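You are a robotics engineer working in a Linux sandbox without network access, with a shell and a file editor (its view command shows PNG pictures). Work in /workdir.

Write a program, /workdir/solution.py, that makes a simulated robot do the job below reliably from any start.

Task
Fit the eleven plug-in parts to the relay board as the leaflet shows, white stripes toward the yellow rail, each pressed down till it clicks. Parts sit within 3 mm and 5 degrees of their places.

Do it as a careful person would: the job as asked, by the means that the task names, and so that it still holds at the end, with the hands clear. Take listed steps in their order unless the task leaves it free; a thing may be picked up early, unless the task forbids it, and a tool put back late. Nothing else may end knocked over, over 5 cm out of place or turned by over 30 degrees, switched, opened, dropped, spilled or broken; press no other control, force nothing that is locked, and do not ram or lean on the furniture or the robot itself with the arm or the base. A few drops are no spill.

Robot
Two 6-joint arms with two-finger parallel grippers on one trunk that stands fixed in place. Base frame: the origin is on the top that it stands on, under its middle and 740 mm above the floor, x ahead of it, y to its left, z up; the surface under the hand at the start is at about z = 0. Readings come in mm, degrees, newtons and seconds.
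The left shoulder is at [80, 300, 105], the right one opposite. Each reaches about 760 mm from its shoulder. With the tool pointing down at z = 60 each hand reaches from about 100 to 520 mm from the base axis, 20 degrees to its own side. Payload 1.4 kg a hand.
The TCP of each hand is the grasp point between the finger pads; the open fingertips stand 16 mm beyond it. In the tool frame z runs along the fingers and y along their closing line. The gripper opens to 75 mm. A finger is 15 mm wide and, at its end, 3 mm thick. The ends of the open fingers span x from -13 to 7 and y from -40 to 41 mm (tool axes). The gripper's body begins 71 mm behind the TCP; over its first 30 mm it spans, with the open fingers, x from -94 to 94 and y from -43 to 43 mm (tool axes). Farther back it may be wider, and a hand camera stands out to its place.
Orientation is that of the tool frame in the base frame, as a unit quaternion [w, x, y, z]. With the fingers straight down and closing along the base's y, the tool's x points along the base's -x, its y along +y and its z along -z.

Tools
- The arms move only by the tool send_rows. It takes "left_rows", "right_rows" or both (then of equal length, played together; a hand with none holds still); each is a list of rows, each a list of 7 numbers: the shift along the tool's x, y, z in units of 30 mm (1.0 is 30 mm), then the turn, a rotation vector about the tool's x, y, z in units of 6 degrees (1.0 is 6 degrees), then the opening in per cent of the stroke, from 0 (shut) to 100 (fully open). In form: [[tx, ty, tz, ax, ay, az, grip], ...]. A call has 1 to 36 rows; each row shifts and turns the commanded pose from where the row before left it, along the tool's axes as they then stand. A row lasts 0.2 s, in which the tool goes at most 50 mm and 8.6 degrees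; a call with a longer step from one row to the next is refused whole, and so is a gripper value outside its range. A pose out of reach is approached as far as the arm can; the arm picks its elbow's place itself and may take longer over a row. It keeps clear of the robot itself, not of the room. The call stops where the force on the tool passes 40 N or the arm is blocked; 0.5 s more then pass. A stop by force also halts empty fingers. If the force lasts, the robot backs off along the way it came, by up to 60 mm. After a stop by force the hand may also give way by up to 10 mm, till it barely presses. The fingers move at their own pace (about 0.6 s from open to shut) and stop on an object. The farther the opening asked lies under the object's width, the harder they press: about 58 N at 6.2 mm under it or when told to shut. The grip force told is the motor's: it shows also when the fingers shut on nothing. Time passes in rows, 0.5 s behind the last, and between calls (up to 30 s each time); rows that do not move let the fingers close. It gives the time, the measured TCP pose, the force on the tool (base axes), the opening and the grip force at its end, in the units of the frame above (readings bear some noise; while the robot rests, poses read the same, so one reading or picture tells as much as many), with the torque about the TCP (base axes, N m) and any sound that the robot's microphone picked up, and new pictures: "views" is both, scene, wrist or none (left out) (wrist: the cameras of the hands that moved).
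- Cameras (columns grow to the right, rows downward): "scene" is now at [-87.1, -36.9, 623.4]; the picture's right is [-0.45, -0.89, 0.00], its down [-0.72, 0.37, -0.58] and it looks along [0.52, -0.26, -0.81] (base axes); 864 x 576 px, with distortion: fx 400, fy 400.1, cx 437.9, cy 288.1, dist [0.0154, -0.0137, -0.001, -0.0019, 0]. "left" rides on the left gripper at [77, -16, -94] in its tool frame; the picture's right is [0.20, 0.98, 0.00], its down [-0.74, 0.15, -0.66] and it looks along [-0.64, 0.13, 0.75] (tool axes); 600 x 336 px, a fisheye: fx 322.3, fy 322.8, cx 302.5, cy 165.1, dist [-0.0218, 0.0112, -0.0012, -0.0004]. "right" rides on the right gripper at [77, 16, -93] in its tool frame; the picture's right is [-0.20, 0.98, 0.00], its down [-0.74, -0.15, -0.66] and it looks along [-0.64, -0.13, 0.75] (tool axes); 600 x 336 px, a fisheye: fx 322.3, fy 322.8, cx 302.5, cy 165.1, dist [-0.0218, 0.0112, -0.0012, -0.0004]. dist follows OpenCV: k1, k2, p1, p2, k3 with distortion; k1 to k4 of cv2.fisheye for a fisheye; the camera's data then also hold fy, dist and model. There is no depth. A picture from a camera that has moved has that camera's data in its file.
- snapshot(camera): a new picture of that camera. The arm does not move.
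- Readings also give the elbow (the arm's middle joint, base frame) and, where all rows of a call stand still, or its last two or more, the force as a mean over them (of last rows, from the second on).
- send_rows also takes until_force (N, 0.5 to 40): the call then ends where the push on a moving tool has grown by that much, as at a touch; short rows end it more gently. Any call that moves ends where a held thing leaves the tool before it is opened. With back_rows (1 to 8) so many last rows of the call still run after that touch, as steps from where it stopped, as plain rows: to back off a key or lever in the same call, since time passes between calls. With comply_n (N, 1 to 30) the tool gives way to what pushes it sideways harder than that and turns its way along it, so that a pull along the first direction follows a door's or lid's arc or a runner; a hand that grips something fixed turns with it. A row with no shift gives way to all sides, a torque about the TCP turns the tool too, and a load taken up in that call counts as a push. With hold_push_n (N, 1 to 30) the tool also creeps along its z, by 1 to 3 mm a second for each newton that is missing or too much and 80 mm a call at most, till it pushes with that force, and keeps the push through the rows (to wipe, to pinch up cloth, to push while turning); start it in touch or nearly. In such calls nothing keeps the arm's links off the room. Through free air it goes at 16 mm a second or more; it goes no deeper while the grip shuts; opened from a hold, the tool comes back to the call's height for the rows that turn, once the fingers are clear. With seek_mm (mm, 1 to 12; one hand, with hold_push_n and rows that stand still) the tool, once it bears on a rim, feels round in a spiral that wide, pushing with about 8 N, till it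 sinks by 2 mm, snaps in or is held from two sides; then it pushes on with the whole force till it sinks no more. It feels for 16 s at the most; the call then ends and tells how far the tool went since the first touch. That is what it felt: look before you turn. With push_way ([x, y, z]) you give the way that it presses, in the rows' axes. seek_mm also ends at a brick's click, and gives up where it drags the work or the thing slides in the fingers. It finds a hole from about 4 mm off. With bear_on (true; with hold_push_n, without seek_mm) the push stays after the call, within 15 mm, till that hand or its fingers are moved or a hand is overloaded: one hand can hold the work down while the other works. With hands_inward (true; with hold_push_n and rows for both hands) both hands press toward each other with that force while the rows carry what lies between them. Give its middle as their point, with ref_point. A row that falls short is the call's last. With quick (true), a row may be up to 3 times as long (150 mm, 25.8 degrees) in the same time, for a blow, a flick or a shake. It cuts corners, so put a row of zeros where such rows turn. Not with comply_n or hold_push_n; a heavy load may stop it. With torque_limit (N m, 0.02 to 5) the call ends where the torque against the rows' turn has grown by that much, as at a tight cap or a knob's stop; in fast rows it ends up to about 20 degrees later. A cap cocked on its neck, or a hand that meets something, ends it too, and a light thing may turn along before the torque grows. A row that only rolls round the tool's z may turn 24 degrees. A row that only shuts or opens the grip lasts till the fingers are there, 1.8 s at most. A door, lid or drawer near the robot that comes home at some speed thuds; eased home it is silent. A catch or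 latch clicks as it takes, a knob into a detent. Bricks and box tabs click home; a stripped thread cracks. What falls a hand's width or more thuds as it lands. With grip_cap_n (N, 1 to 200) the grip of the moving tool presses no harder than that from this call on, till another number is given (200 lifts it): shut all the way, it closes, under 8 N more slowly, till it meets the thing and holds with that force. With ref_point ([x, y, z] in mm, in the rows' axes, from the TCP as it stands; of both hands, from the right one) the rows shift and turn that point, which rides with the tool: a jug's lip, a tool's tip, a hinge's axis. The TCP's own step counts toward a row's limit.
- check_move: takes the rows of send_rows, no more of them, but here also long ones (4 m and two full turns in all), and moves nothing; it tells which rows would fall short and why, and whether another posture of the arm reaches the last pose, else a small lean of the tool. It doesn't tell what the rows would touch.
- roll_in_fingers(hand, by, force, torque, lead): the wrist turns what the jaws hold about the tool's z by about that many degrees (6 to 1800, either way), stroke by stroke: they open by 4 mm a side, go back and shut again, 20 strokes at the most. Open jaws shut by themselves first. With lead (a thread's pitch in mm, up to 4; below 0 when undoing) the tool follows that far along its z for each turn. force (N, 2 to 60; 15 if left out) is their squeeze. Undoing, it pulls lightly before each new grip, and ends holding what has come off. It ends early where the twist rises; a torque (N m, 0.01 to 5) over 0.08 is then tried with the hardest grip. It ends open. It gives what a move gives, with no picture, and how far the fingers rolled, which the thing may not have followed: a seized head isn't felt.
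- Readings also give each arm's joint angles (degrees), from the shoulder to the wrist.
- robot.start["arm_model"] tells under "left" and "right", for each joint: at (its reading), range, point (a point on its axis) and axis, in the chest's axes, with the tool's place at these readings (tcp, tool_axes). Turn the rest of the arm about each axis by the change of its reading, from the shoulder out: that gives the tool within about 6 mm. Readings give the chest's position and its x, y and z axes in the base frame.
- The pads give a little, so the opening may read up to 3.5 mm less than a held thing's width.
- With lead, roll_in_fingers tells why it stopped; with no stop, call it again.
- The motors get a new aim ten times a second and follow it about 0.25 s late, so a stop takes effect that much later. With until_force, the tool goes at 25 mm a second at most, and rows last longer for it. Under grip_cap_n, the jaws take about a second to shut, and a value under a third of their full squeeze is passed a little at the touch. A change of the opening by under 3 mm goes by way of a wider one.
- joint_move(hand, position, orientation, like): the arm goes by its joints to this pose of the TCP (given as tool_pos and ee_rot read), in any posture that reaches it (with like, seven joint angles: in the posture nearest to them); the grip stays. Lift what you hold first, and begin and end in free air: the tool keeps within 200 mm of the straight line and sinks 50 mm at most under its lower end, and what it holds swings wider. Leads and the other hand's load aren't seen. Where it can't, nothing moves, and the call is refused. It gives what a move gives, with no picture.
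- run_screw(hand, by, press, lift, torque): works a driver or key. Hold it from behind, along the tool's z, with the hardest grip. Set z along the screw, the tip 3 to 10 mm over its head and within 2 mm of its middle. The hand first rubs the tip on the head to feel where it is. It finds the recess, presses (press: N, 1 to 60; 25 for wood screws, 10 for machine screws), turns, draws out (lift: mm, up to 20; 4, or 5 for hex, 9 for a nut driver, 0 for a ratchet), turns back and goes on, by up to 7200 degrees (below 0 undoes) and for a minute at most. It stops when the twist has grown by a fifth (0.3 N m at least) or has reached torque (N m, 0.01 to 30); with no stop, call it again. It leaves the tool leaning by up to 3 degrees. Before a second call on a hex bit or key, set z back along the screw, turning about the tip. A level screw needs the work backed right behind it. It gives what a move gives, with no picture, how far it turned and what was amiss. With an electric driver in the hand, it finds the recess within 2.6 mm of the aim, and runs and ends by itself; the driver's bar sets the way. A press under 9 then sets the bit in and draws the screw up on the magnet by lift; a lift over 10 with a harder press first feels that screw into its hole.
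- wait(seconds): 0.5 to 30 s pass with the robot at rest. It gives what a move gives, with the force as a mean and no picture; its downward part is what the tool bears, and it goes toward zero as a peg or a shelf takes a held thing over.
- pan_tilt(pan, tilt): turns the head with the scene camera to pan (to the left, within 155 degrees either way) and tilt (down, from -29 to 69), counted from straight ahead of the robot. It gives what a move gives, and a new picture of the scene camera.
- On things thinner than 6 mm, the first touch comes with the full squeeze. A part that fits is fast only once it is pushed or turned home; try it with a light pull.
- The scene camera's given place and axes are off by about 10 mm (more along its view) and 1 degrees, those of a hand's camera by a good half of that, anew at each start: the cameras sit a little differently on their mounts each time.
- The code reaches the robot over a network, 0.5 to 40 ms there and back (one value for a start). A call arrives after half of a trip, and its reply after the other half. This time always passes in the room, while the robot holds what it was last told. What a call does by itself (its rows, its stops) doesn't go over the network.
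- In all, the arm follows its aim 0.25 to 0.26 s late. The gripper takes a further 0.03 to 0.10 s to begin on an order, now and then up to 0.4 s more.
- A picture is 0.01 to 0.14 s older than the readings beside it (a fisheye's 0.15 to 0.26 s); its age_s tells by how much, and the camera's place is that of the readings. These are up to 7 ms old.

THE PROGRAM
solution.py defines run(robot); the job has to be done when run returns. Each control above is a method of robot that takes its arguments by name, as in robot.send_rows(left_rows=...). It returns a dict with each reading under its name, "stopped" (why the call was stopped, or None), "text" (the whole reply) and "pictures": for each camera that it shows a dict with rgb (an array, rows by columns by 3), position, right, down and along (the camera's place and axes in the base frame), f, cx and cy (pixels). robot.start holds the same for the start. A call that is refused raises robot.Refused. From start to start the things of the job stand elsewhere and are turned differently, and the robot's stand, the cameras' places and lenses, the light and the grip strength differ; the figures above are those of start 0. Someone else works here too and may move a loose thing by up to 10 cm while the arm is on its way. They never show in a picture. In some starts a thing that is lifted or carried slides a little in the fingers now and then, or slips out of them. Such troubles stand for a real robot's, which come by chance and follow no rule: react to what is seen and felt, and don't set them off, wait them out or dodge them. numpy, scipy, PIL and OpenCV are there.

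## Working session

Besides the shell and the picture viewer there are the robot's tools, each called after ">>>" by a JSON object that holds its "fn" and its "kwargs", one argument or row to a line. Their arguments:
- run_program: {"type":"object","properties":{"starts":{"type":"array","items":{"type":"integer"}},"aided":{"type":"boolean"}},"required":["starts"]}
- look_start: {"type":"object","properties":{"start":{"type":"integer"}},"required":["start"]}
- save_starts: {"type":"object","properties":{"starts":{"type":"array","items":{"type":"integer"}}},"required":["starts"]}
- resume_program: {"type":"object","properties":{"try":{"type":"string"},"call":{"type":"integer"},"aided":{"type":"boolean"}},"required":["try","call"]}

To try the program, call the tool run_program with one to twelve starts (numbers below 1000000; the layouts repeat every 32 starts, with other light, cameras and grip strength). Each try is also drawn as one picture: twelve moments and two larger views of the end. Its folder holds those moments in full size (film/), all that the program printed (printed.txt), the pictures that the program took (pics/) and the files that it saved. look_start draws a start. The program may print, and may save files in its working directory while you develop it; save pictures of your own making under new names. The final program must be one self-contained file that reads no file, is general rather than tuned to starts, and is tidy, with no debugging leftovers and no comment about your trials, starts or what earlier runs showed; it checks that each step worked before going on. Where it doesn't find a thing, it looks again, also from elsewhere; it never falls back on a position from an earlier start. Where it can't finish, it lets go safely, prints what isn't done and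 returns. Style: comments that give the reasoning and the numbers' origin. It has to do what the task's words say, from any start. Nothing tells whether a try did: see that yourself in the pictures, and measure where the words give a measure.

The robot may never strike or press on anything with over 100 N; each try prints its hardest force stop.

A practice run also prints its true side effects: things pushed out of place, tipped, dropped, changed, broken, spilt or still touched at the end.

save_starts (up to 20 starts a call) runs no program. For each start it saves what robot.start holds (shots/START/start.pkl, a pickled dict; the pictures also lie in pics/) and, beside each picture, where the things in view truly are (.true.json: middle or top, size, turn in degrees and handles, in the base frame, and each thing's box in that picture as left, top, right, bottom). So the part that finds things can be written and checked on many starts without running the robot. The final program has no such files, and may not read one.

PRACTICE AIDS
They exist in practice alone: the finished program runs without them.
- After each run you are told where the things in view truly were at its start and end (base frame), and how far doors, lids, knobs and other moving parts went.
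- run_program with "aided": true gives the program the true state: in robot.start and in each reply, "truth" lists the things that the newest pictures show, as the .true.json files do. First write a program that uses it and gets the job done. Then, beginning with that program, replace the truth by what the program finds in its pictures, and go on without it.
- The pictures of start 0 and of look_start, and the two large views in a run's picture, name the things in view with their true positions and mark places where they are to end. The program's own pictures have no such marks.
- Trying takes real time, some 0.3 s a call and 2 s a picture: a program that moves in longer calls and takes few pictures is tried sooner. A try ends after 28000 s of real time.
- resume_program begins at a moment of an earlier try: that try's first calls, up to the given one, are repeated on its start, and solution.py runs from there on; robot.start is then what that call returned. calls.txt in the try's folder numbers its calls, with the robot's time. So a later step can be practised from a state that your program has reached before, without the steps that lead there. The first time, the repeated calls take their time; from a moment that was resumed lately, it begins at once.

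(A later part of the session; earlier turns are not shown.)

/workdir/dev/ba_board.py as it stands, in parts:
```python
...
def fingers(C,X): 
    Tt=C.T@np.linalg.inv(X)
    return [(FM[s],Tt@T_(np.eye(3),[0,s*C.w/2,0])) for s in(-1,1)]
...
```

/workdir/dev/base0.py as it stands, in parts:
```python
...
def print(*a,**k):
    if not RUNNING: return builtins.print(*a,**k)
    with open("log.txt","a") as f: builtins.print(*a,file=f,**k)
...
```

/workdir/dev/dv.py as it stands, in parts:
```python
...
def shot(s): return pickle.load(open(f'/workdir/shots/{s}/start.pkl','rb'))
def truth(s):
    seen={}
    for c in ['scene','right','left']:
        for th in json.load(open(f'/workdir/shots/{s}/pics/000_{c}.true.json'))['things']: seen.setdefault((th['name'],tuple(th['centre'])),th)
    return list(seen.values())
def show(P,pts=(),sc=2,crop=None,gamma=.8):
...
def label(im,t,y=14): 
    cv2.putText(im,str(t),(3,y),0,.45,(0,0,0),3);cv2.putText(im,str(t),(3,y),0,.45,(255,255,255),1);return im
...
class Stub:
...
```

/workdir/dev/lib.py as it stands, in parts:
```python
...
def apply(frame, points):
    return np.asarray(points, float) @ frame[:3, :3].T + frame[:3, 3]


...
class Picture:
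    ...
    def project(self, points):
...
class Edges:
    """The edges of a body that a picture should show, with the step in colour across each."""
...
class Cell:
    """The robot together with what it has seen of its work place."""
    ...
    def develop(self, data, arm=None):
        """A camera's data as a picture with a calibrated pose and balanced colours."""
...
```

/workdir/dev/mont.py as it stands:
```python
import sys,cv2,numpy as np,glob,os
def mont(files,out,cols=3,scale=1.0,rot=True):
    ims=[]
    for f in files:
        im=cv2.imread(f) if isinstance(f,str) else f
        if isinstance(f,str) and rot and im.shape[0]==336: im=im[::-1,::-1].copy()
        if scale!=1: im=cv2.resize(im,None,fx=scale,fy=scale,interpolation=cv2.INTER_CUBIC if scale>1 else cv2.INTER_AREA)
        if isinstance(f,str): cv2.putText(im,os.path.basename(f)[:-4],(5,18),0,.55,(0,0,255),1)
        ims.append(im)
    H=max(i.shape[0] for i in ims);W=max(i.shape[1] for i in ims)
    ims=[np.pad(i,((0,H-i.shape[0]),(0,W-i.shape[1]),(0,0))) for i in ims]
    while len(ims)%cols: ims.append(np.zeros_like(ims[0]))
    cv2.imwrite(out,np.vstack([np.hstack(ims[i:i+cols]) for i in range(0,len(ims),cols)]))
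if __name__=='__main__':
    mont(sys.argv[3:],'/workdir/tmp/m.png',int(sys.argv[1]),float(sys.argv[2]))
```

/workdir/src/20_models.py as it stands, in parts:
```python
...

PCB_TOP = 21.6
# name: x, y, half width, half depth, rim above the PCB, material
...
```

```bash
cd /workdir; cat src/50_find.py src/52_locate.py
```

```text
# ------------------------------------------------------------------ finding the fixtures

def ramp(value, low, high):
    return np.clip((value - low) / (high - low), 0, 1)


def band(value, low, high, soft):
    return ramp(np.minimum(value - low, high - value), -soft, soft)


# Ranges of log(red / green) and of log(blue / green), and the least green value.
TINTS = {"pcb": ((-3, -0.42), (-3, -0.2), 0), "rail": ((-0.03, 0.38), (-3, -0.55), 0),
         "pink": ((0.17, 0.5), (-0.08, 0.12), 35), "beige": ((0.02, 0.35), (-0.4, -0.09), 40),
         "bench": ((-0.22, -0.07), (-0.02, 0.14), 42), "paper": ((-0.04, 0.12), (-0.2, 0.0), 100),
         "sign": ((-3, -0.6), (0.25, 3), 0), "white": ((-0.12, 0.16), (-0.25, 0.03), 120),
         "orange": ((0.3, 0.65), (-3, -0.35), 0), "yellow": ((0.0, 0.3), (-3, -0.55), 30),
         "red": ((0.6, 3), (-0.35, 0.1), 0), "purple": ((0.08, 0.7), (0.26, 3), 0),
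         "blue": ((-0.7, -0.28), (0.16, 0.5), 25), "green": ((-3, -0.36), (-0.65, -0.19), 0),
         "black": ((-0.1, 0.16), (-0.16, 0.1), -20)}


def likeness(rgb, material):
    """From 0 to 1: how much each pixel looks like the material, in light or shade."""
    red, green, blue = np.moveaxis(np.log(np.maximum(rgb, 0) + 12), -1, 0)
    reds, blues, darkest = TINTS[material]
    bright = ramp(-rgb[..., 1], -85, -62) if material == "black" else ramp(rgb[..., 1] - darkest, -15, 15)
    return band(red - green, *reds, 0.03) * band(blue - green, *blues, 0.03) * bright


def lay_template(picture, patches, low, high, yaws, cell):
    """Score a flat pattern at every place between the corners `low` and `high` and at every
    yaw. A patch is (material, z, weight, rectangles). Gives the scores, xs and ys."""
    half = int(max(np.hypot(max(map(abs, xs)), max(map(abs, ys)))
                   for *_, rectangles in patches for xs, ys in rectangles) / cell) + 1
    xs, ys = (np.arange(a - half * cell, b + half * cell + 1e-6, cell) for a, b in zip(low, high))
    grid = np.stack(np.meshgrid(xs, ys, indexing="ij"), -1)
    maps = []
    for material, z, _, _ in patches:
        points = np.dstack([grid, np.full(grid.shape[:2], z)])
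        pixels = picture.project(points)
        seen = picture.shows(pixels)
        if picture.fingers:
            rays = unit(points - picture.eye).reshape(-1, 3)
            seen &= cast(picture.fingers, picture.eye, rays)[1].reshape(seen.shape) < 0
        likely = likeness(Picture.sample(picture.rgb, pixels), material)
        maps.append(np.where(seen, likely - 0.3, 0).astype(np.float32))
    local = np.stack(np.meshgrid(*[np.arange(-half, half + 1) * cell] * 2, indexing="ij"), -1)
    scores = []
    for yaw in yaws:
        x, y = np.moveaxis(local @ about_z(yaw)[:2, :2], -1, 0)
        score = 0
        for (_, _, weight, rectangles), seen in zip(patches, maps):
            mask = sum(ramp(np.minimum(x - xa, xb - x), -cell / 2, cell / 2)
                       * ramp(np.minimum(y - ya, yb - y), -cell / 2, cell / 2)
                       for (xa, xb), (ya, yb) in rectangles).astype(np.float32)
            score = score + weight * cv2.matchTemplate(seen, mask / mask.sum(), cv2.TM_CCORR)
        scores.append(score)
    return np.array(scores), xs[half:-half], ys[half:-half]


def best_laid(scores, xs, ys, yaws):
    turned, i, j = np.unravel_index(scores.argmax(), scores.shape)
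    return pose(about_z(yaws[turned]), (xs[i], ys[j], 0)), scores.max()


def border(wide, deep, width):
    """Four rectangles that frame one of the given half sizes."""
    return [((-wide, wide), (deep, deep + width)), ((-wide, wide), (-deep - width, -deep)),
            ((wide, wide + width), (-deep, deep)), ((-wide - width, -wide), (-deep, deep))]


def socket_patches(material):
    return [(span(x, wide), span(y, deep))
            for x, y, wide, deep, _, made_of in SOCKETS.values() if made_of == material]


BOARD_PATTERN = [("pcb", PCB_TOP, 1.5, [((-125, 125), (-78, 78))]),
                 ("pcb", PCB_TOP, -1.0, border(128, 82, 14)),
                 ("rail", PCB_TOP, 0.6, [((-125, 125), (-88, -78))]),
                 ("black", PCB_TOP + 8, 0.5, socket_patches("black")),
                 ("beige", PCB_TOP + 8, 0.4, socket_patches("beige"))]
# The leaflet's card leans back by 0.47 mm for each mm of height.
LEAFLET_PATTERN = [("paper", 8, 1.0, [((-210, 210), (-98, -88))]),
                   ("bench", 0, 0.6, [((-210, 210), (-122, -102))]),
                   ("paper", 0, -1.0, [((-210, 210), (-122, -102))]),
                   ("paper", 30, 0.4, [((-210, -190), (-95, -70)), ((190, 210), (-95, -70))]),
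                   ("paper", 30, -0.4, [((-235, -215), (-100, -80)), ((215, 235), (-100, -80))])]
BLOCK_PATTERN = [("pink", 12, 1.0, [((-85, 85), (-70, 70))]), ("pink", 12, -0.6, border(88, 73, 10))]


def find_pattern(picture, pattern, middle, reach, yaws):
    """Where the pattern fits best within `reach` of a point: coarsely first, then finely."""
    frame, _ = best_laid(*lay_template(picture, pattern, middle[:2] - reach, middle[:2] + reach, yaws, 8), yaws)
    near, yaws = frame[:2, 3], heading_of(frame[:, 0]) + np.arange(-4, 4.1, 1)
    return best_laid(*lay_template(picture, pattern, near - 12, near + 12, yaws, 3), yaws)


def wall_distance(picture, board):
    """How far behind the board's middle the blue strip at the foot of the wall stands, or None."""
    rows, columns = np.nonzero(likeness(picture.rgb[::2, ::2], "sign") > 0.9)
    depths = apply(inverse(board), picture.on_level(2.0 * np.c_[columns, rows], 0))[:, 1] if len(rows) else rows
    counts, limits = np.histogram(depths, np.arange(150, 800, 5))
    # A blue relay gives a few dozen such pixels, the strip hundreds, over 100 mm of depth.
    strip = np.flatnonzero((np.convolve(counts > 3, np.ones(12), "valid") == 12))
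    return limits[strip[0]] if len(strip) else None

# ------------------------------------------------------------------- a part's full pose

# The ways in which a part can lie flat: on its pins, on its four sides, on its top.
LYING = np.array([np.eye(3), about_x(90), about_x(-90), about_y(90), about_y(-90), about_x(180)])


class Crop:
    """The piece of a picture round a point, as a camera aimed at that point would show it. It
    scores poses of a part by how well each pixel that the part would cover suits its material."""

    HALF, PITCH = 80, 0.6      # pixels, and mm a pixel at the point's distance

    def __init__(self, picture, point, colour, bodies=()):
        self.picture, self.eye = picture, picture.eye
        self.distance = np.linalg.norm(point - self.eye)
        self.axes, self.focal = axes_along(unit(point - self.eye)), self.distance / self.PITCH
        steps = np.arange(-self.HALF, self.HALF + 1.0)
        self.rays = unit(np.stack(np.meshgrid(steps, steps, self.focal), -1)[:, :, 0]) @ self.axes.T
        pixels = picture.project(self.eye + self.rays)
        rgb = picture.sample(picture.rgb, pixels)
        own, bench, white, pink = (likeness(rgb, name) for name in (colour, "bench", "white", "pink"))
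        # Nothing can be told where a known body is in front, or behind in the part's own colour.
        few = self.rays[::2, ::2]
        bodies = [*picture.fingers, *bodies]
        depth, body, material, _ = (a.reshape(*few.shape[:2], -1) for a in cast(bodies, self.eye, few.reshape(-1, 3)))
        alike = np.isin(material, [MATERIAL[name] for name in LOOKS_LIKE.get(colour, (colour,))])
        hidden = (depth < self.distance - 15) | ((body >= 0) & (body < len(picture.fingers)) & (depth < self.distance + 15))

        def widened(mask):
            return cv2.dilate(cv2.resize(mask.astype(np.float32), own.shape), np.ones((5, 5)))

        alike, shown = widened(alike), picture.shows(pixels, 1)
        doubtful = np.maximum(widened(hidden) * (1 - own * (1 - alike)), 0)
        self.own = own * (1 - alike) * shown
        ground = np.maximum(bench, 0.7 * pink) * (1 - own)
        other = np.clip(1 - own - ground - white, 0, 1)
        maps = np.zeros((len(MATERIAL), *own.shape), np.float32)
        maps[MATERIAL[colour]] = self.own + 0.15 * own * alike - ground - 0.9 * white - 0.4 * other
        maps[MATERIAL["white"]] = 2.5 * white - 1.5 * own - ground - 0.2 * other
        maps[MATERIAL["metal"]] = 0.8 * (white + other) - 0.5 * own - 0.6 * ground
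        maps[MATERIAL["pins"]] = 0.5 * (white + other) + 0.4 * own - 0.2 * ground
        maps[MATERIAL["hole"]] = 2.5 * ramp(-rgb[..., 1], -60, -40) * (1 - 0.6 * own) - 0.3 * own - ground - white
        maps *= shown * (1 - doubtful)
        maps[:, [0, -1]] = maps[:, :, [0, -1]] = -0.5
        self.maps, self.white = maps, white * (1 - doubtful) * shown

    def seeds(self):
        """Rays to the thickest patches of the part's colour, the most central first."""
        thick = cv2.GaussianBlur(self.own, (0, 0), 8 / self.PITCH)
        rows, columns = np.nonzero((thick == cv2.dilate(thick, np.ones((21, 21)))) & (thick > 0.12))
        order = np.argsort(np.hypot(rows - self.HALF, columns - self.HALF))
        return self.rays[rows[order], columns[order]]

    def scores(self, kind, rotations, middles, count):
        """Scores of many poses, from `count` points of the nearest aspect; mm2 that suit."""
        points, materials, areas = kind.aspects
        offsets = middles - self.eye
        aspect = (np.einsum("nji,nj->ni", rotations, offsets) @ SIGHT_LINES.T).argmax(1)
        to_camera = (np.swapaxes(rotations, 1, 2) @ self.axes).astype(np.float32)
        local = points[aspect, :count] @ to_camera + (offsets @ self.axes).astype(np.float32)[:, None]
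        pixels = (local[..., :2] * (self.focal / local[..., 2:]) + (self.HALF + 0.5)).astype(np.int32)
        np.clip(pixels, 0, 2 * self.HALF, out=pixels)
        values = self.maps[materials[aspect, :count], pixels[..., 1], pixels[..., 0]]
        return values.mean(1) * areas[aspect] * self.distance ** 2 / (offsets ** 2).sum(1)

    def score(self, kind, frame):
        """The exact score of one pose, the best that it could be, and the stripe's area seen."""
        _, body, material, _ = cast([(kind.shape, frame)], self.eye, self.rays.reshape(-1, 3))
        covered = np.flatnonzero(body == 0)
        values = self.maps.reshape(len(MATERIAL), -1)[material[covered], covered]
        on_stripe = covered[material[covered] == MATERIAL["white"]]
        return np.array([values.sum(), np.count_nonzero(values), self.white.ravel()[on_stripe].sum()]) * self.PITCH ** 2


# What else in the models has a part's colour.
LOOKS_LIKE = {"black": ("black", "finger", "hole"), "green": ("green", "pcb", "header"),
              "yellow": ("yellow", "rail")}


def first_guesses(kind, crop, ray, ground):
    """All attitudes in steps of 15 degrees, each resting where the ray meets the part's middle."""
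    spins = np.array([about_z(angle) for angle in range(0, 360, 15)])
    aimed = np.array([axes_along(line).T for line in SIGHT_LINES[::2]])
    flat = (spins[:, None] @ LYING).reshape(-1, 3, 3)
    rotations = np.vstack([flat, (axes_along(ray) @ spins[:, None] @ aimed).reshape(-1, 3, 3)])
    heights = -(rotations[:, 2] @ (kind.shape.hull - kind.shape.middle).T).min(1)
    level = ground(crop.eye + ray * (12 - crop.eye[2]) / min(ray[2], -0.1))
    reach = (heights + level - crop.eye[2]) / min(ray[2], -0.1)
    return rotations, crop.eye + ray * reach[:, None]


def climb(rate, rotations, middles, stages, rng):
    """Keep the best poses and let each try random small changes. A stage is (poses kept, tries
    of each, points scored, spread in mm, spread in degrees)."""
    for keep, tries, count, shift, angle in stages:
        best = np.argsort(-rate(rotations, middles, count))
        if keep < 100:
            best = distinct(rotations, middles, best, keep)
        rotations, middles = rotations[best[:keep]], middles[best[:keep]]
        for _ in range(3):
            changes = rng.normal(size=(len(middles), tries, 6)) * rng.uniform(0.2, 1.3, (len(middles), tries, 1))
            changes[:, 0] = 0
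            changes[:, 1::3, 3:] = 0
            changes[:, 2::3, 3:5] = 0
            turns = Rotation.from_rotvec(np.radians(angle) * changes[..., 3:].reshape(-1, 3)).as_matrix()
            tried = (turns @ np.repeat(rotations, tries, 0), (middles[:, None] + shift * changes[..., :3]).reshape(-1, 3))
            best = rate(*tried, count).reshape(-1, tries).argmax(1) + tries * np.arange(len(middles))
            rotations, middles = tried[0][best], tried[1][best]
    rates = rate(rotations, middles, 400)
    best = distinct(rotations, middles, np.argsort(-rates), len(rates))
    return rotations[best], middles[best], rates[best]


def distinct(rotations, middles, order, most):
    """The first poses in this order that differ from all before them by 20 degrees or 6 mm."""
    kept = []
    while len(order) and len(kept) < most:
        kept.append(order[0])
        cosines = ((rotations[order] * rotations[kept[-1]]).sum((1, 2)) - 1) / 2
        order = order[(cosines < 0.94) | (np.linalg.norm(middles[order] - middles[kept[-1]], axis=1) > 6)]
    return np.array(kept)


def laid_flat(kind, frame, ground):
    """The nearest pose in which the part lies flat, if the given one is close to it."""
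    up = frame[2, :3]
    lying = max(LYING, key=lambda rotation: rotation[2] @ up)
    axes = Rotation.align_vectors([UP], [frame[:3, :3] @ lying[2]])[0].as_matrix() @ frame[:3, :3]
    middle = apply(frame, kind.shape.middle)
    flat = pose(axes, middle - axes @ kind.shape.middle)
    corners = apply(flat, kind.shape.hull)
    feet = corners[corners[:, 2] < corners[:, 2].min() + 1]
    drop = ground(feet).min() - corners[:, 2].min()
    return shifted(flat, drop * UP) if lying[2] @ up > np.cos(np.radians(12)) and abs(drop) < 8 else None


class Guess:
    """A pose of a part that has been fitted to the edges in some crops, and its merit."""

    def __init__(self, kind, frame, resting, crops, bodies):
        self.kind, self.resting = kind, resting
        prior = stiffness([4, 4, 1], [0.7, 0.7, 8]) if resting else stiffness(4, 6)
        self.fit = Fit([crop.picture for crop in crops], kind.shape, frame, prior, (5, 4, 3, 2, 2), bodies)
        self.pose, self.middle = self.fit.pose, apply(self.fit.pose, kind.shape.middle)
        area, most, self.stripe = sum(crop.score(kind, self.pose) for crop in crops)
        self.filled = area / max(most, 100)
        self.merit = (area + most * 0.3 * self.fit.share) / len(crops) * (1.02 if resting else 1)


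def locate(kinds, pictures, point, bodies, ground):
    """Guesses, best first, at the part that the pictures show near a point. `ground` gives the
    height of what it may rest on; `bodies` are the known things around it."""
    crops = [Crop(picture, point, kinds[0].colour, bodies) for picture in pictures]
    lead = max(crops, key=lambda crop: crop.own.sum())
    rng, found = np.random.default_rng(0), []
    for kind in kinds:
        def rate(rotations, middles, count, kind=kind):
            corners = (kind.shape.hull - kind.shape.middle) @ np.swapaxes(rotations, 1, 2) + middles[:, None]
            hovering = np.abs((corners[..., 2] - ground(corners)).min(1))
            suits = sum(crop.scores(kind, rotations, middles, count) for crop in crops) / len(crops)
            return suits - 6 * np.clip(hovering - 1.5, 0, 15)

        for ray in lead.seeds()[:1]:
            stages = [(400, 5, 64, 2.5, 5), (60, 10, 160, 1.5, 5), (14, 18, 400, 1.0, 3), (10, 18, 400, 0.5, 2)]
            found += [(merit, kind, pose(rotation, middle - rotation @ kind.shape.middle)) for rotation, middle, merit
                      in zip(*climb(rate, *first_guesses(kind, lead, ray, ground), stages, rng))]
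    found.sort(key=lambda entry: -entry[0])
    guesses = []
    for merit, kind, frame in found[:6]:
        if merit > max(0.85 * found[0][0], 30):
            flat = laid_flat(kind, frame, ground)
            guesses.append(Guess(kind, frame, False, crops, bodies))
            if flat is not None:
                guesses.append(Guess(kind, flat, True, crops, bodies))
    return sorted(guesses, key=lambda guess: -guess.merit)
```

```bash
cd /workdir; cat src/60_cell.py; cat dev/rec.py dev/exp5.py dev/dv.py dev/build.py dev/fake.py
```

```text
# --------------------------------------------------------------------- the work place

class Setback(Exception):
    """A step did not work out; the caller may try another way."""


def attitude(pitch, tilt, spin):
    """Tool axes at heading 0: fingers pitched outward, tilted sideways, and spun about themselves."""
    return about_y(-pitch) @ about_x(tilt) @ np.diag([-1.0, 1, -1]) @ about_z(spin)


ATTITUDES = np.array([attitude(*angles) for angles in itertools.product(
    range(-30, 76, 15), range(-45, 46, 15), range(-110, 111, 22))])
BENCH_GRID = np.stack(np.meshgrid(np.arange(-100, 950, 10.0), np.arange(-1100, 800, 10.0), 0.0,
                                  indexing="ij"), -1)[:, :, 0]


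def rod(start, end, radius):
    way = unit(end - start)
    side = unit(np.cross(way, [0.3, 0.9, 0.1]))
    frame = pose(np.array([way, side, np.cross(way, side)]).T, start)
    return Block(frame, (0, 0, 0), (np.linalg.norm(end - start), 0, 0), radius)


def arm_blocks(arm):
    tool, joints, _ = chain(arm.hand, arm.posture)
    return ([post(*arm.base[:2], 48, 165), Block(tool, (-94, -62, -100), (5, 62, 16), 3),
             rod(joints[5], apply(tool, (-44, 0, -100)), 42),
             rod(apply(tool, (-20, 0, -125)), apply(tool, palm_spheres(arm.hand)[-1, :3]), 22)]
            + [rod(joints[i], joints[i + 1], 48) for i in (1, 2, 3)])


class Cell:
    """The robot together with what it has seen of its work place."""

    # No part stands higher than this (a relay is 38 mm tall); the hands travel above it.
    PART_HEIGHT = 40.0

    def __init__(self, robot):
        self.robot = robot
        self.arms = {hand: Arm(robot, hand) for hand in BASES}
        self.survey = Survey(self.arms)
        self.tints, self.bare = {}, np.zeros(BENCH_GRID.shape[:2], bool)
        self.board = self.leaflet = self.wall = None
        self.kitting, self.parts = [], []

    # ---- pictures

    def develop(self, data, arm=None):
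        """A camera's data as a picture with a calibrated pose and balanced colours."""
        picture = Picture(data, arm)
        self.survey.place(picture)
        if self.tints.get(picture.camera) is None:
            # The strip between the arms' bases is bench; the scene camera then shows the rest.
            x, y = BENCH_GRID[..., 0], BENCH_GRID[..., 1]
            bench = self.bare if arm else (x > 85) & (x < 330) & (np.abs(y) < 260)
            self.tints[picture.camera] = picture.bench_tint(BENCH_GRID[bench])
        tint = self.tints[picture.camera]
        picture.balance(log_chroma(BENCH_COLOUR) if tint is None else tint)
        if not arm:
            pixels = picture.project(BENCH_GRID)
            picture.bare = picture.shows(pixels) & (likeness(picture.sample(picture.rgb, pixels), "bench") > 0.5)
            self.bare |= picture.bare
        return picture

    def snap(self, arm):
        return self.develop(self.robot.snapshot(camera=arm.hand)["pictures"][arm.hand], arm)

    def overlook(self, point):
        """A picture of the scene camera, turned toward a point on the bench."""
        tilt = np.degrees(np.arctan2(620, np.hypot(*point[:2]) + 85))
        reply = self.robot.pan_tilt(pan=float(heading_of(point)), tilt=float(min(tilt, 68)))
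        return self.develop(reply["pictures"]["scene"])

    # ---- obstacles

    def fixtures(self):
        """Blocks for the robot's stand, the wall, the leaflet, the board and the kitting blocks."""
        board, leaflet = self.board.pose, self.leaflet.pose
        card = leaflet @ pose(about_x(-25), (0, -96.5, 0))
        blocks = [post(0, 0, 56, 60), post(0, 0, 28, 700),
                  *(Block(pose(position=base), (-38, -102, 0), (38, 102, 20)) for base in BASES.values()),
                  Block(board, (-1500, self.wall, -100), (1500, self.wall + 500, 1500), 12),
                  Block(card, (-210, 0, 0), (210, 50, 296), self.leaflet.doubt),
                  Block(leaflet, (-210, -96.5, -10), (210, 96.5, 4), self.leaflet.doubt),
                  Block(leaflet, (-100, 0, 0), (100, 96.5, 200), self.leaflet.doubt)]
        blocks += [Block(board, *limits, self.board.doubt) for limits in BOARD_LIMITS]
        return blocks + [Block(t.pose, t.shape.low, t.shape.high, t.doubt) for t in self.kitting]

    def bodies(self, without=()):
        return [thing.body for thing in (self.board, self.leaflet, *self.kitting, *self.parts)
                if thing not in without]

    def ground(self, points):
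        """Height of the flat surface under each point: bench, kitting block, plate or PCB."""
        heights = np.zeros(np.shape(points)[:-1])
        slabs = [(self.board.pose, (147, 90), 4), (self.board.pose, (125, 88), PCB_TOP)]
        for frame, half, top in slabs + [(block.pose, (85, 70), 12) for block in self.kitting]:
            local = np.abs((points[..., :2] - frame[:2, 3]) @ frame[:2, :2])
            heights = np.where((local[..., 0] < half[0]) & (local[..., 1] < half[1]), top, heights)
        return heights

    def room(self, arm, without=(), travel=False):
        blocks = self.fixtures()
        blocks += [Block(part.pose, part.shape.low, part.shape.high, part.doubt)
                   for part in self.parts if part not in without]
        blocks += [block for other in self.arms.values() if other is not arm for block in arm_blocks(other)]
        if travel:
            blocks.append(Block(np.eye(4), (-2000, -2000, -500), (2000, 2000, self.PART_HEIGHT)))
        return Room(arm, blocks)

    # ---- moving

    def go(self, arm, posture, opening=None, load=None):
        """Swing to a posture by a free way, and come to rest there."""
        opening = arm.opening if opening is None else opening
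        for _ in range(3):
            wide = arm.width if load is not None else max(opening, arm.width)
            way = self.room(arm, travel=True).route(arm.posture, posture, wide, load)
            if way is None:
                raise Setback("no free way")
            if arm.swing(way, opening=opening, rest=1):
                return
            if arm.reply["stopped"]:
                break
        raise Setback(f"the {arm.hand} arm did not arrive: {arm.reply['stopped']}")

    def rest_posture(self, arm):
        """Drawn back and, for the right arm, turned aside, so that the head sees the bench."""
        return np.array([-10, -25, 110, 55, 0, 0.0] if arm.hand == "left" else [-105, -5, 95, 60, 0, 0.0])

    def viewpoints(self, arm, point, distances, above=0.2):
        """Free postures in which the camera sees a point `above` (radians) the picture's middle,
        clear of the open fingers. Gives them with the unit vectors from the point to the camera."""
        mount = self.survey.mount(arm.hand)
        sight = mount[:3, :3] @ [0, -np.sin(above), np.cos(above)]
        axes = about_z(heading_of(point - arm.base)) @ ATTITUDES
        tools = np.tile(np.eye(4), (len(distances), len(axes), 1, 1))
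        tools[..., :3, :3] = axes
        for row, distance in zip(tools, distances):
            row[:, :3, 3] = point - axes @ (mount[:3, 3] + distance * sight)
        tools = tools.reshape(-1, 4, 4)
        postures, toward = postures_for(arm.hand, tools), -tools[:, :3, :3] @ sight
        ranges = np.repeat(distances, len(axes))
        keep = np.flatnonzero((arm.spare(postures) > 6) & (toward[:, 2] > 0.3))
        lines = point + toward[keep, None] * ranges[keep, None, None] * np.linspace(0.1, 0.9, 9)[:, None]
        keep = keep[(LEAFLET.distance(apply(inverse(self.leaflet.pose), lines).reshape(-1, 3))
                     .reshape(-1, 9) > 5).all(1)]
        keep = keep[self.room(arm, travel=True).clearance(postures[keep], STROKE) > 10]
        return postures[keep], toward[keep], ranges[keep]

    # ---- calibration

    def find_fixtures(self, picture):
        """Board, leaflet and wall from a scene picture. False if one of them does not show."""
        # A whole board scores 1.6 to 1.9 and a whole leaflet 1.4 to 1.8.
        if self.board is None:
            frame, score = find_pattern(picture, BOARD_PATTERN, np.array([350.0, -100]), 400,
                                        np.arange(-180, 180, 7.5))
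            if score < 1.0:
                return False
            self.board = Thing("board", BOARD, frame, doubt=15)
        fit = Fit([picture], BOARD, self.board.pose, stiffness(25, 2), (5, 4, 3, 2, 2))
        if fit.share > 0.4:
            self.survey.add(picture, fit, self.board)
            self.survey.solve(3)
        yaws = heading_of(self.board.pose[:, 0]) + np.arange(-30, 31, 5)
        frame, score = find_pattern(picture, LEAFLET_PATTERN, apply(self.board.pose, (0, 270, 0)), 250, yaws)
        if score > 1.0:
            self.leaflet = Thing("leaflet", LEAFLET, frame, doubt=self.board.doubt + 8)
        if self.leaflet is None:
            return False
        # Where the wall's foot is hidden, take it to be right behind the leaflet.
        behind = apply(inverse(self.board.pose) @ self.leaflet.pose, (0, 96.5, 0))[1]
        self.wall = wall_distance(picture, self.board.pose) or self.wall or behind
        return True

    def sight_fingers(self, picture):
        """The fingers' outline tells how the camera sits on its mount."""
        shape, frame = picture.fingers.pop()
        fit = Fit([picture], shape, frame, stiffness(4, 0.5), (24, 20, 14, 10, 6, 4, 3, 2, 2),
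                  pivot=picture.eye, outline_only=True)
        picture.fingers.append((shape, frame))
        if fit.share > 0.4:
            self.survey.add(picture, fit)
            self.survey.solve()
        return fit

    def sight_board(self, picture):
        """Fit the board in a hand's picture and add that to the survey; None if it fails."""
        others = [part.body for part in self.parts]
        prior = stiffness(20, 4)
        fit = Fit([picture], BOARD, self.board.pose, prior, (6, 4, 2, 2), others)
        if fit.share < 0.55:
            yaws = heading_of(self.board.pose[:, 0]) + np.arange(-12, 13, 4)
            frame, _ = find_pattern(picture, BOARD_PATTERN, self.board.pose[:3, 3], 70, yaws)
            again = Fit([picture], BOARD, frame, prior, (16, 12, 9, 6, 4, 3, 2, 2), others)
            fit = max(fit, again, key=lambda f: f.matched)
        if fit.share < 0.45 or fit.matched < 60:
            return None
        self.survey.add(picture, fit, self.board)
        self.survey.solve(3)
        return fit

    def calibrate(self, arm, count):
        """Look at the board in postures that differ as much as they can."""
        postures, toward, ranges = self.viewpoints(arm, apply(self.board.pose, (0, 0, PCB_TOP)), (230, 300), 0.1)
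        merit = 100 * toward[:, 2] - 0.2 * ranges
        used, seen = np.empty((0, 6)), 0
        while seen < count and len(used) < min(count + 4, len(postures)):
            novelty = np.linalg.norm((postures[:, None] - used) * [2, 1, 1, 1, 1, 0.5], axis=2)
            posture = postures[np.argmax(merit + novelty.min(1, initial=200) * (seen > 0)
                                         - 1000 * (novelty < 15).any(1))]
            used = np.vstack([used, posture])
            self.go(arm, posture, STROKE)
            picture = self.snap(arm)
            if len(used) <= 2:
                self.sight_fingers(picture)
            seen += self.sight_board(picture) is not None
        return seen
# ---- dev harness
import pickle, time, traceback, builtins
np.set_printoptions(precision=2,suppress=True,linewidth=200)
def log(*a):
    with open('log.txt','a') as f: builtins.print(*a,file=f)
class Rec:
    def __init__(s,robot): s.r=robot;s.start=robot.start;s.Refused=robot.Refused;s.calls=[];s.truth=robot.start.get('truth');s.clock=0
    def __getattr__(s,n):
        f=getattr(s.r,n)
        def g(**k):
            r=f(**k);s.calls.append((n,k,r));s.clock=r.get('clock',s.clock)
            if r.get('truth'):s.truth=r['truth']
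            if r.get('stopped') or any('reach' in q for q in r):log('   !',n,len(s.calls),r.get('stopped'),[(q,v) for q,v in r.items() if 'reach' in q])
            return r
        return g
def strip(p):
    return dict(raw=p.raw,camera=p.camera,told=p.told,pose=p.pose,size=p.size,fisheye=p.fisheye,focal=p.focal,centre=p.centre,distortion=p.distortion,
        **{k:getattr(p,k) for k in('read','causes','tool','width','tag','truth') if hasattr(p,k)})
PICS=[]
_develop=Cell.develop
def develop(self,data,arm=None):
    p=_develop(self,data,arm);p.width=arm.width if arm else 0;p.tag=getattr(self,'tag','');p.truth=self.robot.truth;PICS.append(p);return p
Cell.develop=develop
def dump(cell,**extra):
    pickle.dump(dict(pics=[strip(p) for p in PICS],tints=cell.tints,errors={h:a.errors for h,a in cell.arms.items()},mounts=cell.survey.mounts,
        board=cell.board and cell.board.pose,leaflet=cell.leaflet and cell.leaflet.pose,wall=cell.wall,start={k:v for k,v in cell.robot.start.items() if k!='pictures'},
        calls=[(n,k,{q:v for q,v in r.items() if q!='pictures'}) for n,k,r in cell.robot.calls],**extra),open('rec.pkl','wb'))
_sb=Cell.sight_board
def sight_board(self,p):
    t=time.process_time();before=self.board.pose.copy();cam=p.pose.copy();f=_sb(self,p)
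    log('board',p.camera,p.read.round(),'FAIL' if f is None else ('%.2f %d'%(f.share,f.matched),twist_between(before,f.pose,f.pivot)*[1,1,1,57,57,57],'strain %.1f'%self.survey.strains[-1]),'%.1fs'%(time.process_time()-t));return f
Cell.sight_board=sight_board
_sf=Cell.sight_fingers
def sight_fingers(self,p):
    f=_sf(self,p);log('fingers',p.camera,'%.2f %d'%(f.share,f.matched),self.survey.mounts[p.camera]*[1,1,1,57,57,57]);return f
Cell.sight_fingers=sight_fingers
def run(robot):
    robot=Rec(robot);cell=Cell(robot);touches=[]
    try:
        cell.find_fixtures(cell.develop(robot.start['pictures']['scene']))
        L,R=cell.arms['left'],cell.arms['right']
        for a in (L,R):cell.go(a,cell.rest_posture(a))
        cell.tag='scene';cell.overlook(np.array([400,100.]));tr=list(robot.truth);cell.overlook(np.array([400,-400.]));tr+=robot.truth
        tr=list({(t['name'],tuple(t['centre'])):t for t in tr}.values())
        cell.kitting=[Thing('k',KITTING_BLOCK,pose(about_z(t['yaw']),[*t['centre'][:2],0]),doubt=10) for t in tr if t['name']=='kitting block']
        cell.tag='board'
        cell.calibrate(R,8);cell.board.doubt=5;cell.go(R,cell.rest_posture(R))
        cell.calibrate(L,4);cell.go(L,cell.rest_posture(L))
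        for a in (L,R):log(a.hand,a.errors)
        parts=[t for t in tr if t['name'] not in('kitting block','leaflet')]
        for a in (L,R):
            for t in parts:
                c=np.array(t['centre']);rr=np.linalg.norm(c-R.base);rl=np.linalg.norm(c-L.base)
                if (a is L)!=(rl<rr+50):continue
                P,tow,rg=cell.viewpoints(a,c,(150,190,240),.25);log(t['name'],c,len(P));used=np.empty((0,3))
                cell.tag=('part',t)
                for k in range(4):
                    if not len(P):break
                    i=np.argmax(np.linalg.norm(tow[:,None]-used,axis=2).min(1,initial=2)*2-rg/150-2*np.abs(tow[:,2]-.75))
                    used=np.vstack([used,tow[i]])
                    try:cell.go(a,P[i],STROKE);cell.snap(a)
                    except Setback as e:log('setback',e)
            cell.go(a,cell.rest_posture(a))
    except Exception:
        log(traceback.format_exc())
    dump(cell,truth=tr)
import os,sys,pickle,json,glob,time
os.environ['OMP_NUM_THREADS']='1';os.environ['OPENBLAS_NUM_THREADS']='1'
sys.path.insert(0,'/workdir/dev');os.chdir('/workdir')
from lib import *
import lib
from mont import mont
np.set_printoptions(precision=2,suppress=True,linewidth=200)
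def shot(s): return pickle.load(open(f'/workdir/shots/{s}/start.pkl','rb'))
def truth(s):
    seen={}
    for c in ['scene','right','left']:
        for th in json.load(open(f'/workdir/shots/{s}/pics/000_{c}.true.json'))['things']: seen.setdefault((th['name'],tuple(th['centre'])),th)
    return list(seen.values())
def show(P,pts=(),sc=2,crop=None,gamma=.8):
    im=P.rgb;o=np.zeros(2)
    if crop is not None:
        c,r=crop;o=np.round(c).astype(int)-r
        im=np.pad(im,((2*r,2*r),(2*r,2*r),(0,0)))[max(0,o[1]+2*r):max(0,o[1]+4*r),max(0,o[0]+2*r):max(0,o[0]+4*r)]
        if im.shape[:2]!=(2*r,2*r): im=np.zeros((2*r,2*r,3),np.float32)
    im=cv2.resize(im[:,:,::-1],None,fx=sc,fy=sc,interpolation=cv2.INTER_CUBIC)
    im=np.clip((np.maximum(im,0)/255.)**gamma*255,0,255).astype(np.uint8)
    for uv,col in zip(pts,[(0,0,255),(255,0,255),(0,255,255),(255,255,0)]*9):
        for u in np.reshape(uv,(-1,2))-o:
            if np.abs(u).max()<5000:cv2.circle(im,(int((u[0]+.5)*sc*16-8),int((u[1]+.5)*sc*16-8)),12,col,-1,cv2.LINE_AA,4)
    return im
def outline(P,S,T,others=()):
    e=Edges(P,S,T,others);return P.project(apply(T,e.local))
def label(im,t,y=14): 
    cv2.putText(im,str(t),(3,y),0,.45,(0,0,0),3);cv2.putText(im,str(t),(3,y),0,.45,(255,255,255),1);return im
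def rec(run): return pickle.load(open(f'/workdir/runs/{run}/rec.pkl','rb'))
def pic(d,tints=None):
    P=Picture.__new__(Picture);P.__dict__.update(d);P.fingers=[];P.weighed=False
    if P.camera!='scene':P.finger_shape=finger_shape(round(P.width,1));P.fingers=[(P.finger_shape,P.tool)]
    if tints:P.balance(tints[P.camera])
    return P
class Stub:
    def __init__(s,start):s.start=start;s.truth=None
def cell_of(D):
    c=Cell(Stub(D['start']))
    for h in c.arms:c.arms[h].errors=D['errors'][h].copy()
    c.survey.mounts={k:v.copy() for k,v in D['mounts'].items()};c.tints=D['tints']
    c.board=Thing('board',BOARD,D['board'],doubt=2);c.leaflet=Thing('l',LEAFLET,D['leaflet'],doubt=5);c.wall=D['wall']
    return c
RUNS8=[f'008_start{s}' for s in(1,2,6,18,21,31)]
def part_views(runs=RUNS8):
    out=[]
    for run in runs:
        D=rec(run)
        for i,p in enumerate(D['pics']):
            if isinstance(p['tag'],tuple):
                P=pic(p,D['tints']);P.run=run;P.i=i;P.t=p['tag'][1];P.c=np.array(P.t['centre']);out.append(P)
    return out
NAME={'plug-in buzzer':'buzzer','three-way terminal block':'3-way terminal block','four-way terminal block':'4-way terminal block','six-way terminal block':'6-way terminal block'}
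def kind_of(t):return KINDS[NAME.get(t['name'],t['name'])]
def kinds_like(k):return [q for q in KINDS.values() if q.colour==k.colour]
def wire(P,k,T):
    S=k.shape;pts=apply(T,S.edge_points);d=np.linalg.norm(pts-P.eye,axis=1)
    return P.project(pts[cast([(S,T)],P.eye,unit(pts-P.eye))[0]>d-.5])
import sys,glob
src=''.join(open(f).read() for f in sorted(glob.glob('/workdir/src/*.py')))
open('/workdir/dev/lib.py','w').write(src)
if len(sys.argv)>1:
    open('/workdir/solution.py','w').write(src+''.join('\n\n'+open('/workdir/dev/'+f).read() for f in sys.argv[1:] if f!='final'))
# kinematic stand-in robot for smoke tests (pictures are the start's)
from dv import *
class Fake:
    Refused=RuntimeError
    def __init__(s,n):
        s.start=shot(n);s.start['truth']=truth(n);s.a={h:Arm(s,h).read for h in BASES};s.w={h:75 for h in BASES};s.n=0
    def reply(s):
        r=dict(stopped=None,clock=0,truth=s.start['truth'],pictures=s.start['pictures'])
        for h,a in s.a.items():
            m=-1 if h=='left' else 1
            r[h+'_joint angles']=np.insert(a*[m,1,1,1,m,m]+[0,0,0,0,90,0],2,0).tolist();r[h+'_tool_pos']=chain(h,a)[0][:3,3].tolist();r[h+'_width']=s.w[h];r[h+'_ft_force']=[0,0,0]
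        return r
    def send_rows(s,**k):
        for h in BASES:
            T=chain(h,s.a[h])[0]
            for r in k.get(h+'_rows',[]):
                assert np.linalg.norm(r[:3])*30<50 and np.linalg.norm(r[3:6])*6<8.6
                T=T@pose(turn(np.radians(r[3:6])*6),np.array(r[:3])*30);s.w[h]=r[6]*.75;s.n+=1
            s.a[h]=postures_for(h,T)
        return s.reply()
    def snapshot(s,**k):return s.reply()
    pan_tilt=snapshot
```

View /workdir/start0/pics/000_scene.png

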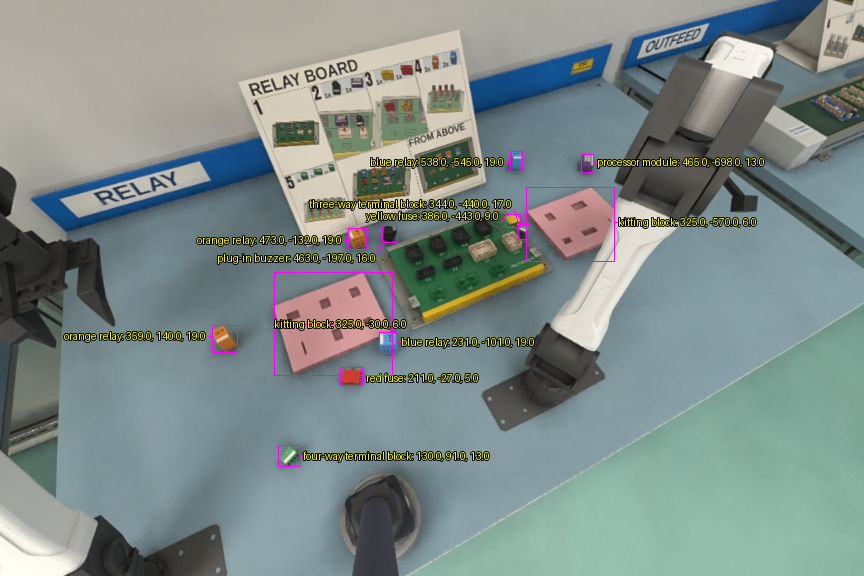

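```bash
cd /workdir; export OMP_NUM_THREADS=1 OPENBLAS_NUM_THREADS=1; ls runs; cat > /tmp/a.py <<'E'
import sys;sys.path.insert(0,'/workdir/dev')
from dv import *
for t in truth(8):print({k:v for k,v in t.items() if k!='box'})
print(json.load(open('shots/8/pics/000_scene.true.json')).keys())
E
python3 /tmp/a.py; cat dev/sfit.py dev/sights.py
```

```text
002_start1
004_start0
005_start0
006_start0
007_start3
007_start7
008_start1
008_start18
008_start2
008_start21
008_start31
008_start6
{'name': 'blue relay', 'centre': [301.0, -288.0, 19.0], 'size': [21.0, 27.0, 38.0], 'yaw': 19.0, 'tilt': 0, 'foot_top_z': [0.0, 38.0]}
{'name': 'orange relay', 'centre': [418.0, 25.0, 19.0], 'size': [21.0, 27.0, 38.0], 'yaw': -153.0, 'tilt': 0, 'foot_top_z': [0.0, 38.0]}
{'name': 'orange relay', 'centre': [477.0, -46.0, 19.0], 'size': [21.0, 27.0, 38.0], 'yaw': -126.0, 'tilt': 0, 'foot_top_z': [0.0, 38.0]}
{'name': 'blue relay', 'centre': [613.0, -253.0, 19.0], 'size': [21.0, 27.0, 38.0], 'yaw': -129.0, 'tilt': 0, 'foot_top_z': [0.0, 38.0]}
{'name': 'red fuse', 'centre': [192.0, 160.0, 5.0], 'size': [30.0, 10.0, 28.0], 'yaw': -63.0, 'tilt': 88, 'foot_top_z': [-1.0, 10.0]}
{'name': 'yellow fuse', 'centre': [618.0, -515.0, 5.0], 'size': [30.0, 10.0, 28.0], 'yaw': -23.0, 'tilt': 88, 'foot_top_z': [-1.0, 10.0]}
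{'name': 'processor module', 'centre': [491.0, -492.0, 13.0], 'size': [40.0, 25.0, 26.0], 'yaw': -10.0, 'tilt': 0, 'foot_top_z': [0.0, 26.0]}
{'name': 'plug-in buzzer', 'centre': [371.0, 187.0, 16.0], 'size': [21.0, 28.0, 31.0], 'yaw': -162.0, 'tilt': 0, 'foot_top_z': [0.0, 31.0]}
{'name': 'three-way terminal block', 'centre': [328.0, -351.0, 13.0], 'size': [15.0, 15.0, 26.0], 'yaw': 53.0, 'tilt': 0, 'foot_top_z': [0.0, 26.0]}
{'name': 'six-way terminal block', 'centre': [354.0, -314.0, 13.0], 'size': [30.0, 15.0, 26.0], 'yaw': -14.0, 'tilt': 0, 'foot_top_z': [0.0, 26.0]}
{'name': 'four-way terminal block', 'centre': [280.0, -191.0, 13.0], 'size': [20.0, 15.0, 26.0], 'yaw': -60.0, 'tilt': 0, 'foot_top_z': [0.0, 26.0]}
{'name': 'kitting block', 'centre': [633.0, -385.0, 6.0], 'size': [170.0, 140.0, 12.0], 'yaw': -45.0, 'tilt': 0, 'foot_top_z': [0.0, 12.0]}
{'name': 'leaflet', 'centre': [629.0, 48.0, 133.0], 'size': [420.0, 193.0, 265.0], 'yaw': -35.0, 'tilt': 0, 'foot_top_z': [0.0, 265.0]}
{'name': 'kitting block', 'centre': [251.0, -4.0, 6.0], 'size': [170.0, 140.0, 12.0], 'yaw': -45.0, 'tilt': 0, 'foot_top_z': [0.0, 12.0]}
dict_keys(['time_s', 'things'])
import sys;sys.path.insert(0,'/workdir/dev')
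from dv import *
OUT=pickle.load(open('tmp/sights.pkl','rb'))
Survey.JOINT_SPREAD=np.array([[2.5]*6,[1e-3,.3,.3,.5,.5,1e-3],[.15]*6])
for run,c in OUT.items():
    S=c.survey;th=list(dict.fromkeys(t for _,t,*_ in S.sightings if t))
    c.board.prior=lambda *a:stiffness([100,100,20],[.2,.2,30])
    for t in th:
        if t is c.board:continue
        tr=t.t;m=np.array(tr['centre'])
        if tr['tilt']==0:
            m[2]=tr['foot_top_z'][0]+t.shape.middle[2];R=about_z(heading_of(t.pose[:,0]));t.prior=lambda *a:stiffness([.4,.4,.15],[.3,.3,30])
        else:R=t.pose[:3,:3];t.prior=lambda *a:stiffness(1.5,30)
        t.first_pose=pose(R,m-R@t.shape.middle)
        if np.linalg.norm(t.middle-m)>35:t.prior=lambda *a:stiffness(100,30)
    S.solve(6);st=np.array(S.strains)
    print(run,'board',c.board.pose[:3,3],'%.2f'%heading_of(c.board.pose[:,0]),'strain',np.percentile(st,[50,75,90,100]).round(1))
    for h,a in c.arms.items():print('   ',h,a.errors[0],a.errors[1,1:5],a.errors[2],S.mounts[h]*[1,1,1,57,57,57])
    d=np.array([t.middle-apply(t.first_pose,t.shape.middle) for t in th if t is not c.board and t.t['tilt']==0]);print('    truth res',d.std(0))
# per-view fits of board, fingers and parts -> tmp/sights.pkl
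import sys;sys.path.insert(0,'/workdir/dev')
from dv import *
OUT={};parts=pickle.load(open('tmp/parts.pkl','rb'))
for run in RUNS8:
    D=rec(run);c=cell_of(D);S=c.survey;things={}
    for i,d in enumerate(D['pics']):
        if d['camera']=='scene':continue
        P=pic(d,D['tints']);S.place(P)
        if i%4==0:
            sh,T=P.fingers.pop();f=Fit([P],sh,T,stiffness(2,.3),(10,6,4,3,2,2),pivot=P.eye,outline_only=True);P.fingers.append((sh,T))
            if f.share>.6:S.add(P,f)
        f=Fit([P],BOARD,c.board.pose,stiffness(10,2),(6,4,3,2,2))
        if f.share>.55 and f.matched>150:S.add(P,f,c.board)
        for r,idx,name,T,resting,t in parts:
            if r==run and i in idx and name==kind_of(t).name and abs(np.degrees(np.arccos(T[2,2]))-t['tilt'])<7:
                k=KINDS[name];g=locate([k],[P],apply(T,k.shape.middle),c.bodies(),c.ground)
                g=[x for x in g if angle_of(inverse(x.pose)@T)<15]
                if not g:continue
                f=Fit([P],k.shape,g[0].pose,stiffness(5,3),(3,2,2),c.bodies())
                if f.share>.55:
                    key=tuple(t['centre'])
                    if key not in things:things[key]=Thing(name,k.shape,f.pose,False);things[key].t=t
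                    S.add(P,f,things[key])
    for P,*_ in S.sightings:P.raw=P.rgb=P.features=None
    OUT[run]=c;print(run,len(S.sightings),len(things))
for c in OUT.values():c.robot=None;[setattr(a,'robot',None) for a in c.arms.values()]
pickle.dump(OUT,open('tmp/sights.pkl','wb'))
```

```bash
cd /workdir; export OMP_NUM_THREADS=1 OPENBLAS_NUM_THREADS=1; sed -i 's/^PCB_TOP = 21.6/PCB_TOP = 24.0/' src/20_models.py; python3 dev/build.py; cat dev/mont.py; cat > /tmp/a.py <<'E'
import sys;sys.path.insert(0,'/workdir/dev')
from dv import *
ims=[]
for s in (0,2,21,31,5,9):
    st=shot(s);c=Cell(Stub(st));c.develop(st['pictures']['scene'])
    for h,a in c.arms.items():
        P=c.develop(st['pictures'][h],a);sh,T=P.fingers.pop()
        ims.append(label(show(P,[P.project(apply(T,Edges(P,sh,T,outline_only=True).local))],sc=1),f'{s} {h}'))
cv2.imwrite('tmp/m.png',np.vstack([np.hstack(ims[i:i+3]) for i in range(0,12,3)]))
E
python3 /tmp/a.py
```

```text
import sys,cv2,numpy as np,glob,os
def mont(files,out,cols=3,scale=1.0,rot=True):
    ims=[]
    for f in files:
        im=cv2.imread(f) if isinstance(f,str) else f
        if isinstance(f,str) and rot and im.shape[0]==336: im=im[::-1,::-1].copy()
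        if scale!=1: im=cv2.resize(im,None,fx=scale,fy=scale,interpolation=cv2.INTER_CUBIC if scale>1 else cv2.INTER_AREA)
        if isinstance(f,str): cv2.putText(im,os.path.basename(f)[:-4],(5,18),0,.55,(0,0,255),1)
        ims.append(im)
    H=max(i.shape[0] for i in ims);W=max(i.shape[1] for i in ims)
    ims=[np.pad(i,((0,H-i.shape[0]),(0,W-i.shape[1]),(0,0))) for i in ims]
    while len(ims)%cols: ims.append(np.zeros_like(ims[0]))
    cv2.imwrite(out,np.vstack([np.hstack(ims[i:i+cols]) for i in range(0,len(ims),cols)]))
if __name__=='__main__':
    mont(sys.argv[3:],'/workdir/tmp/m.png',int(sys.argv[1]),float(sys.argv[2]))
```

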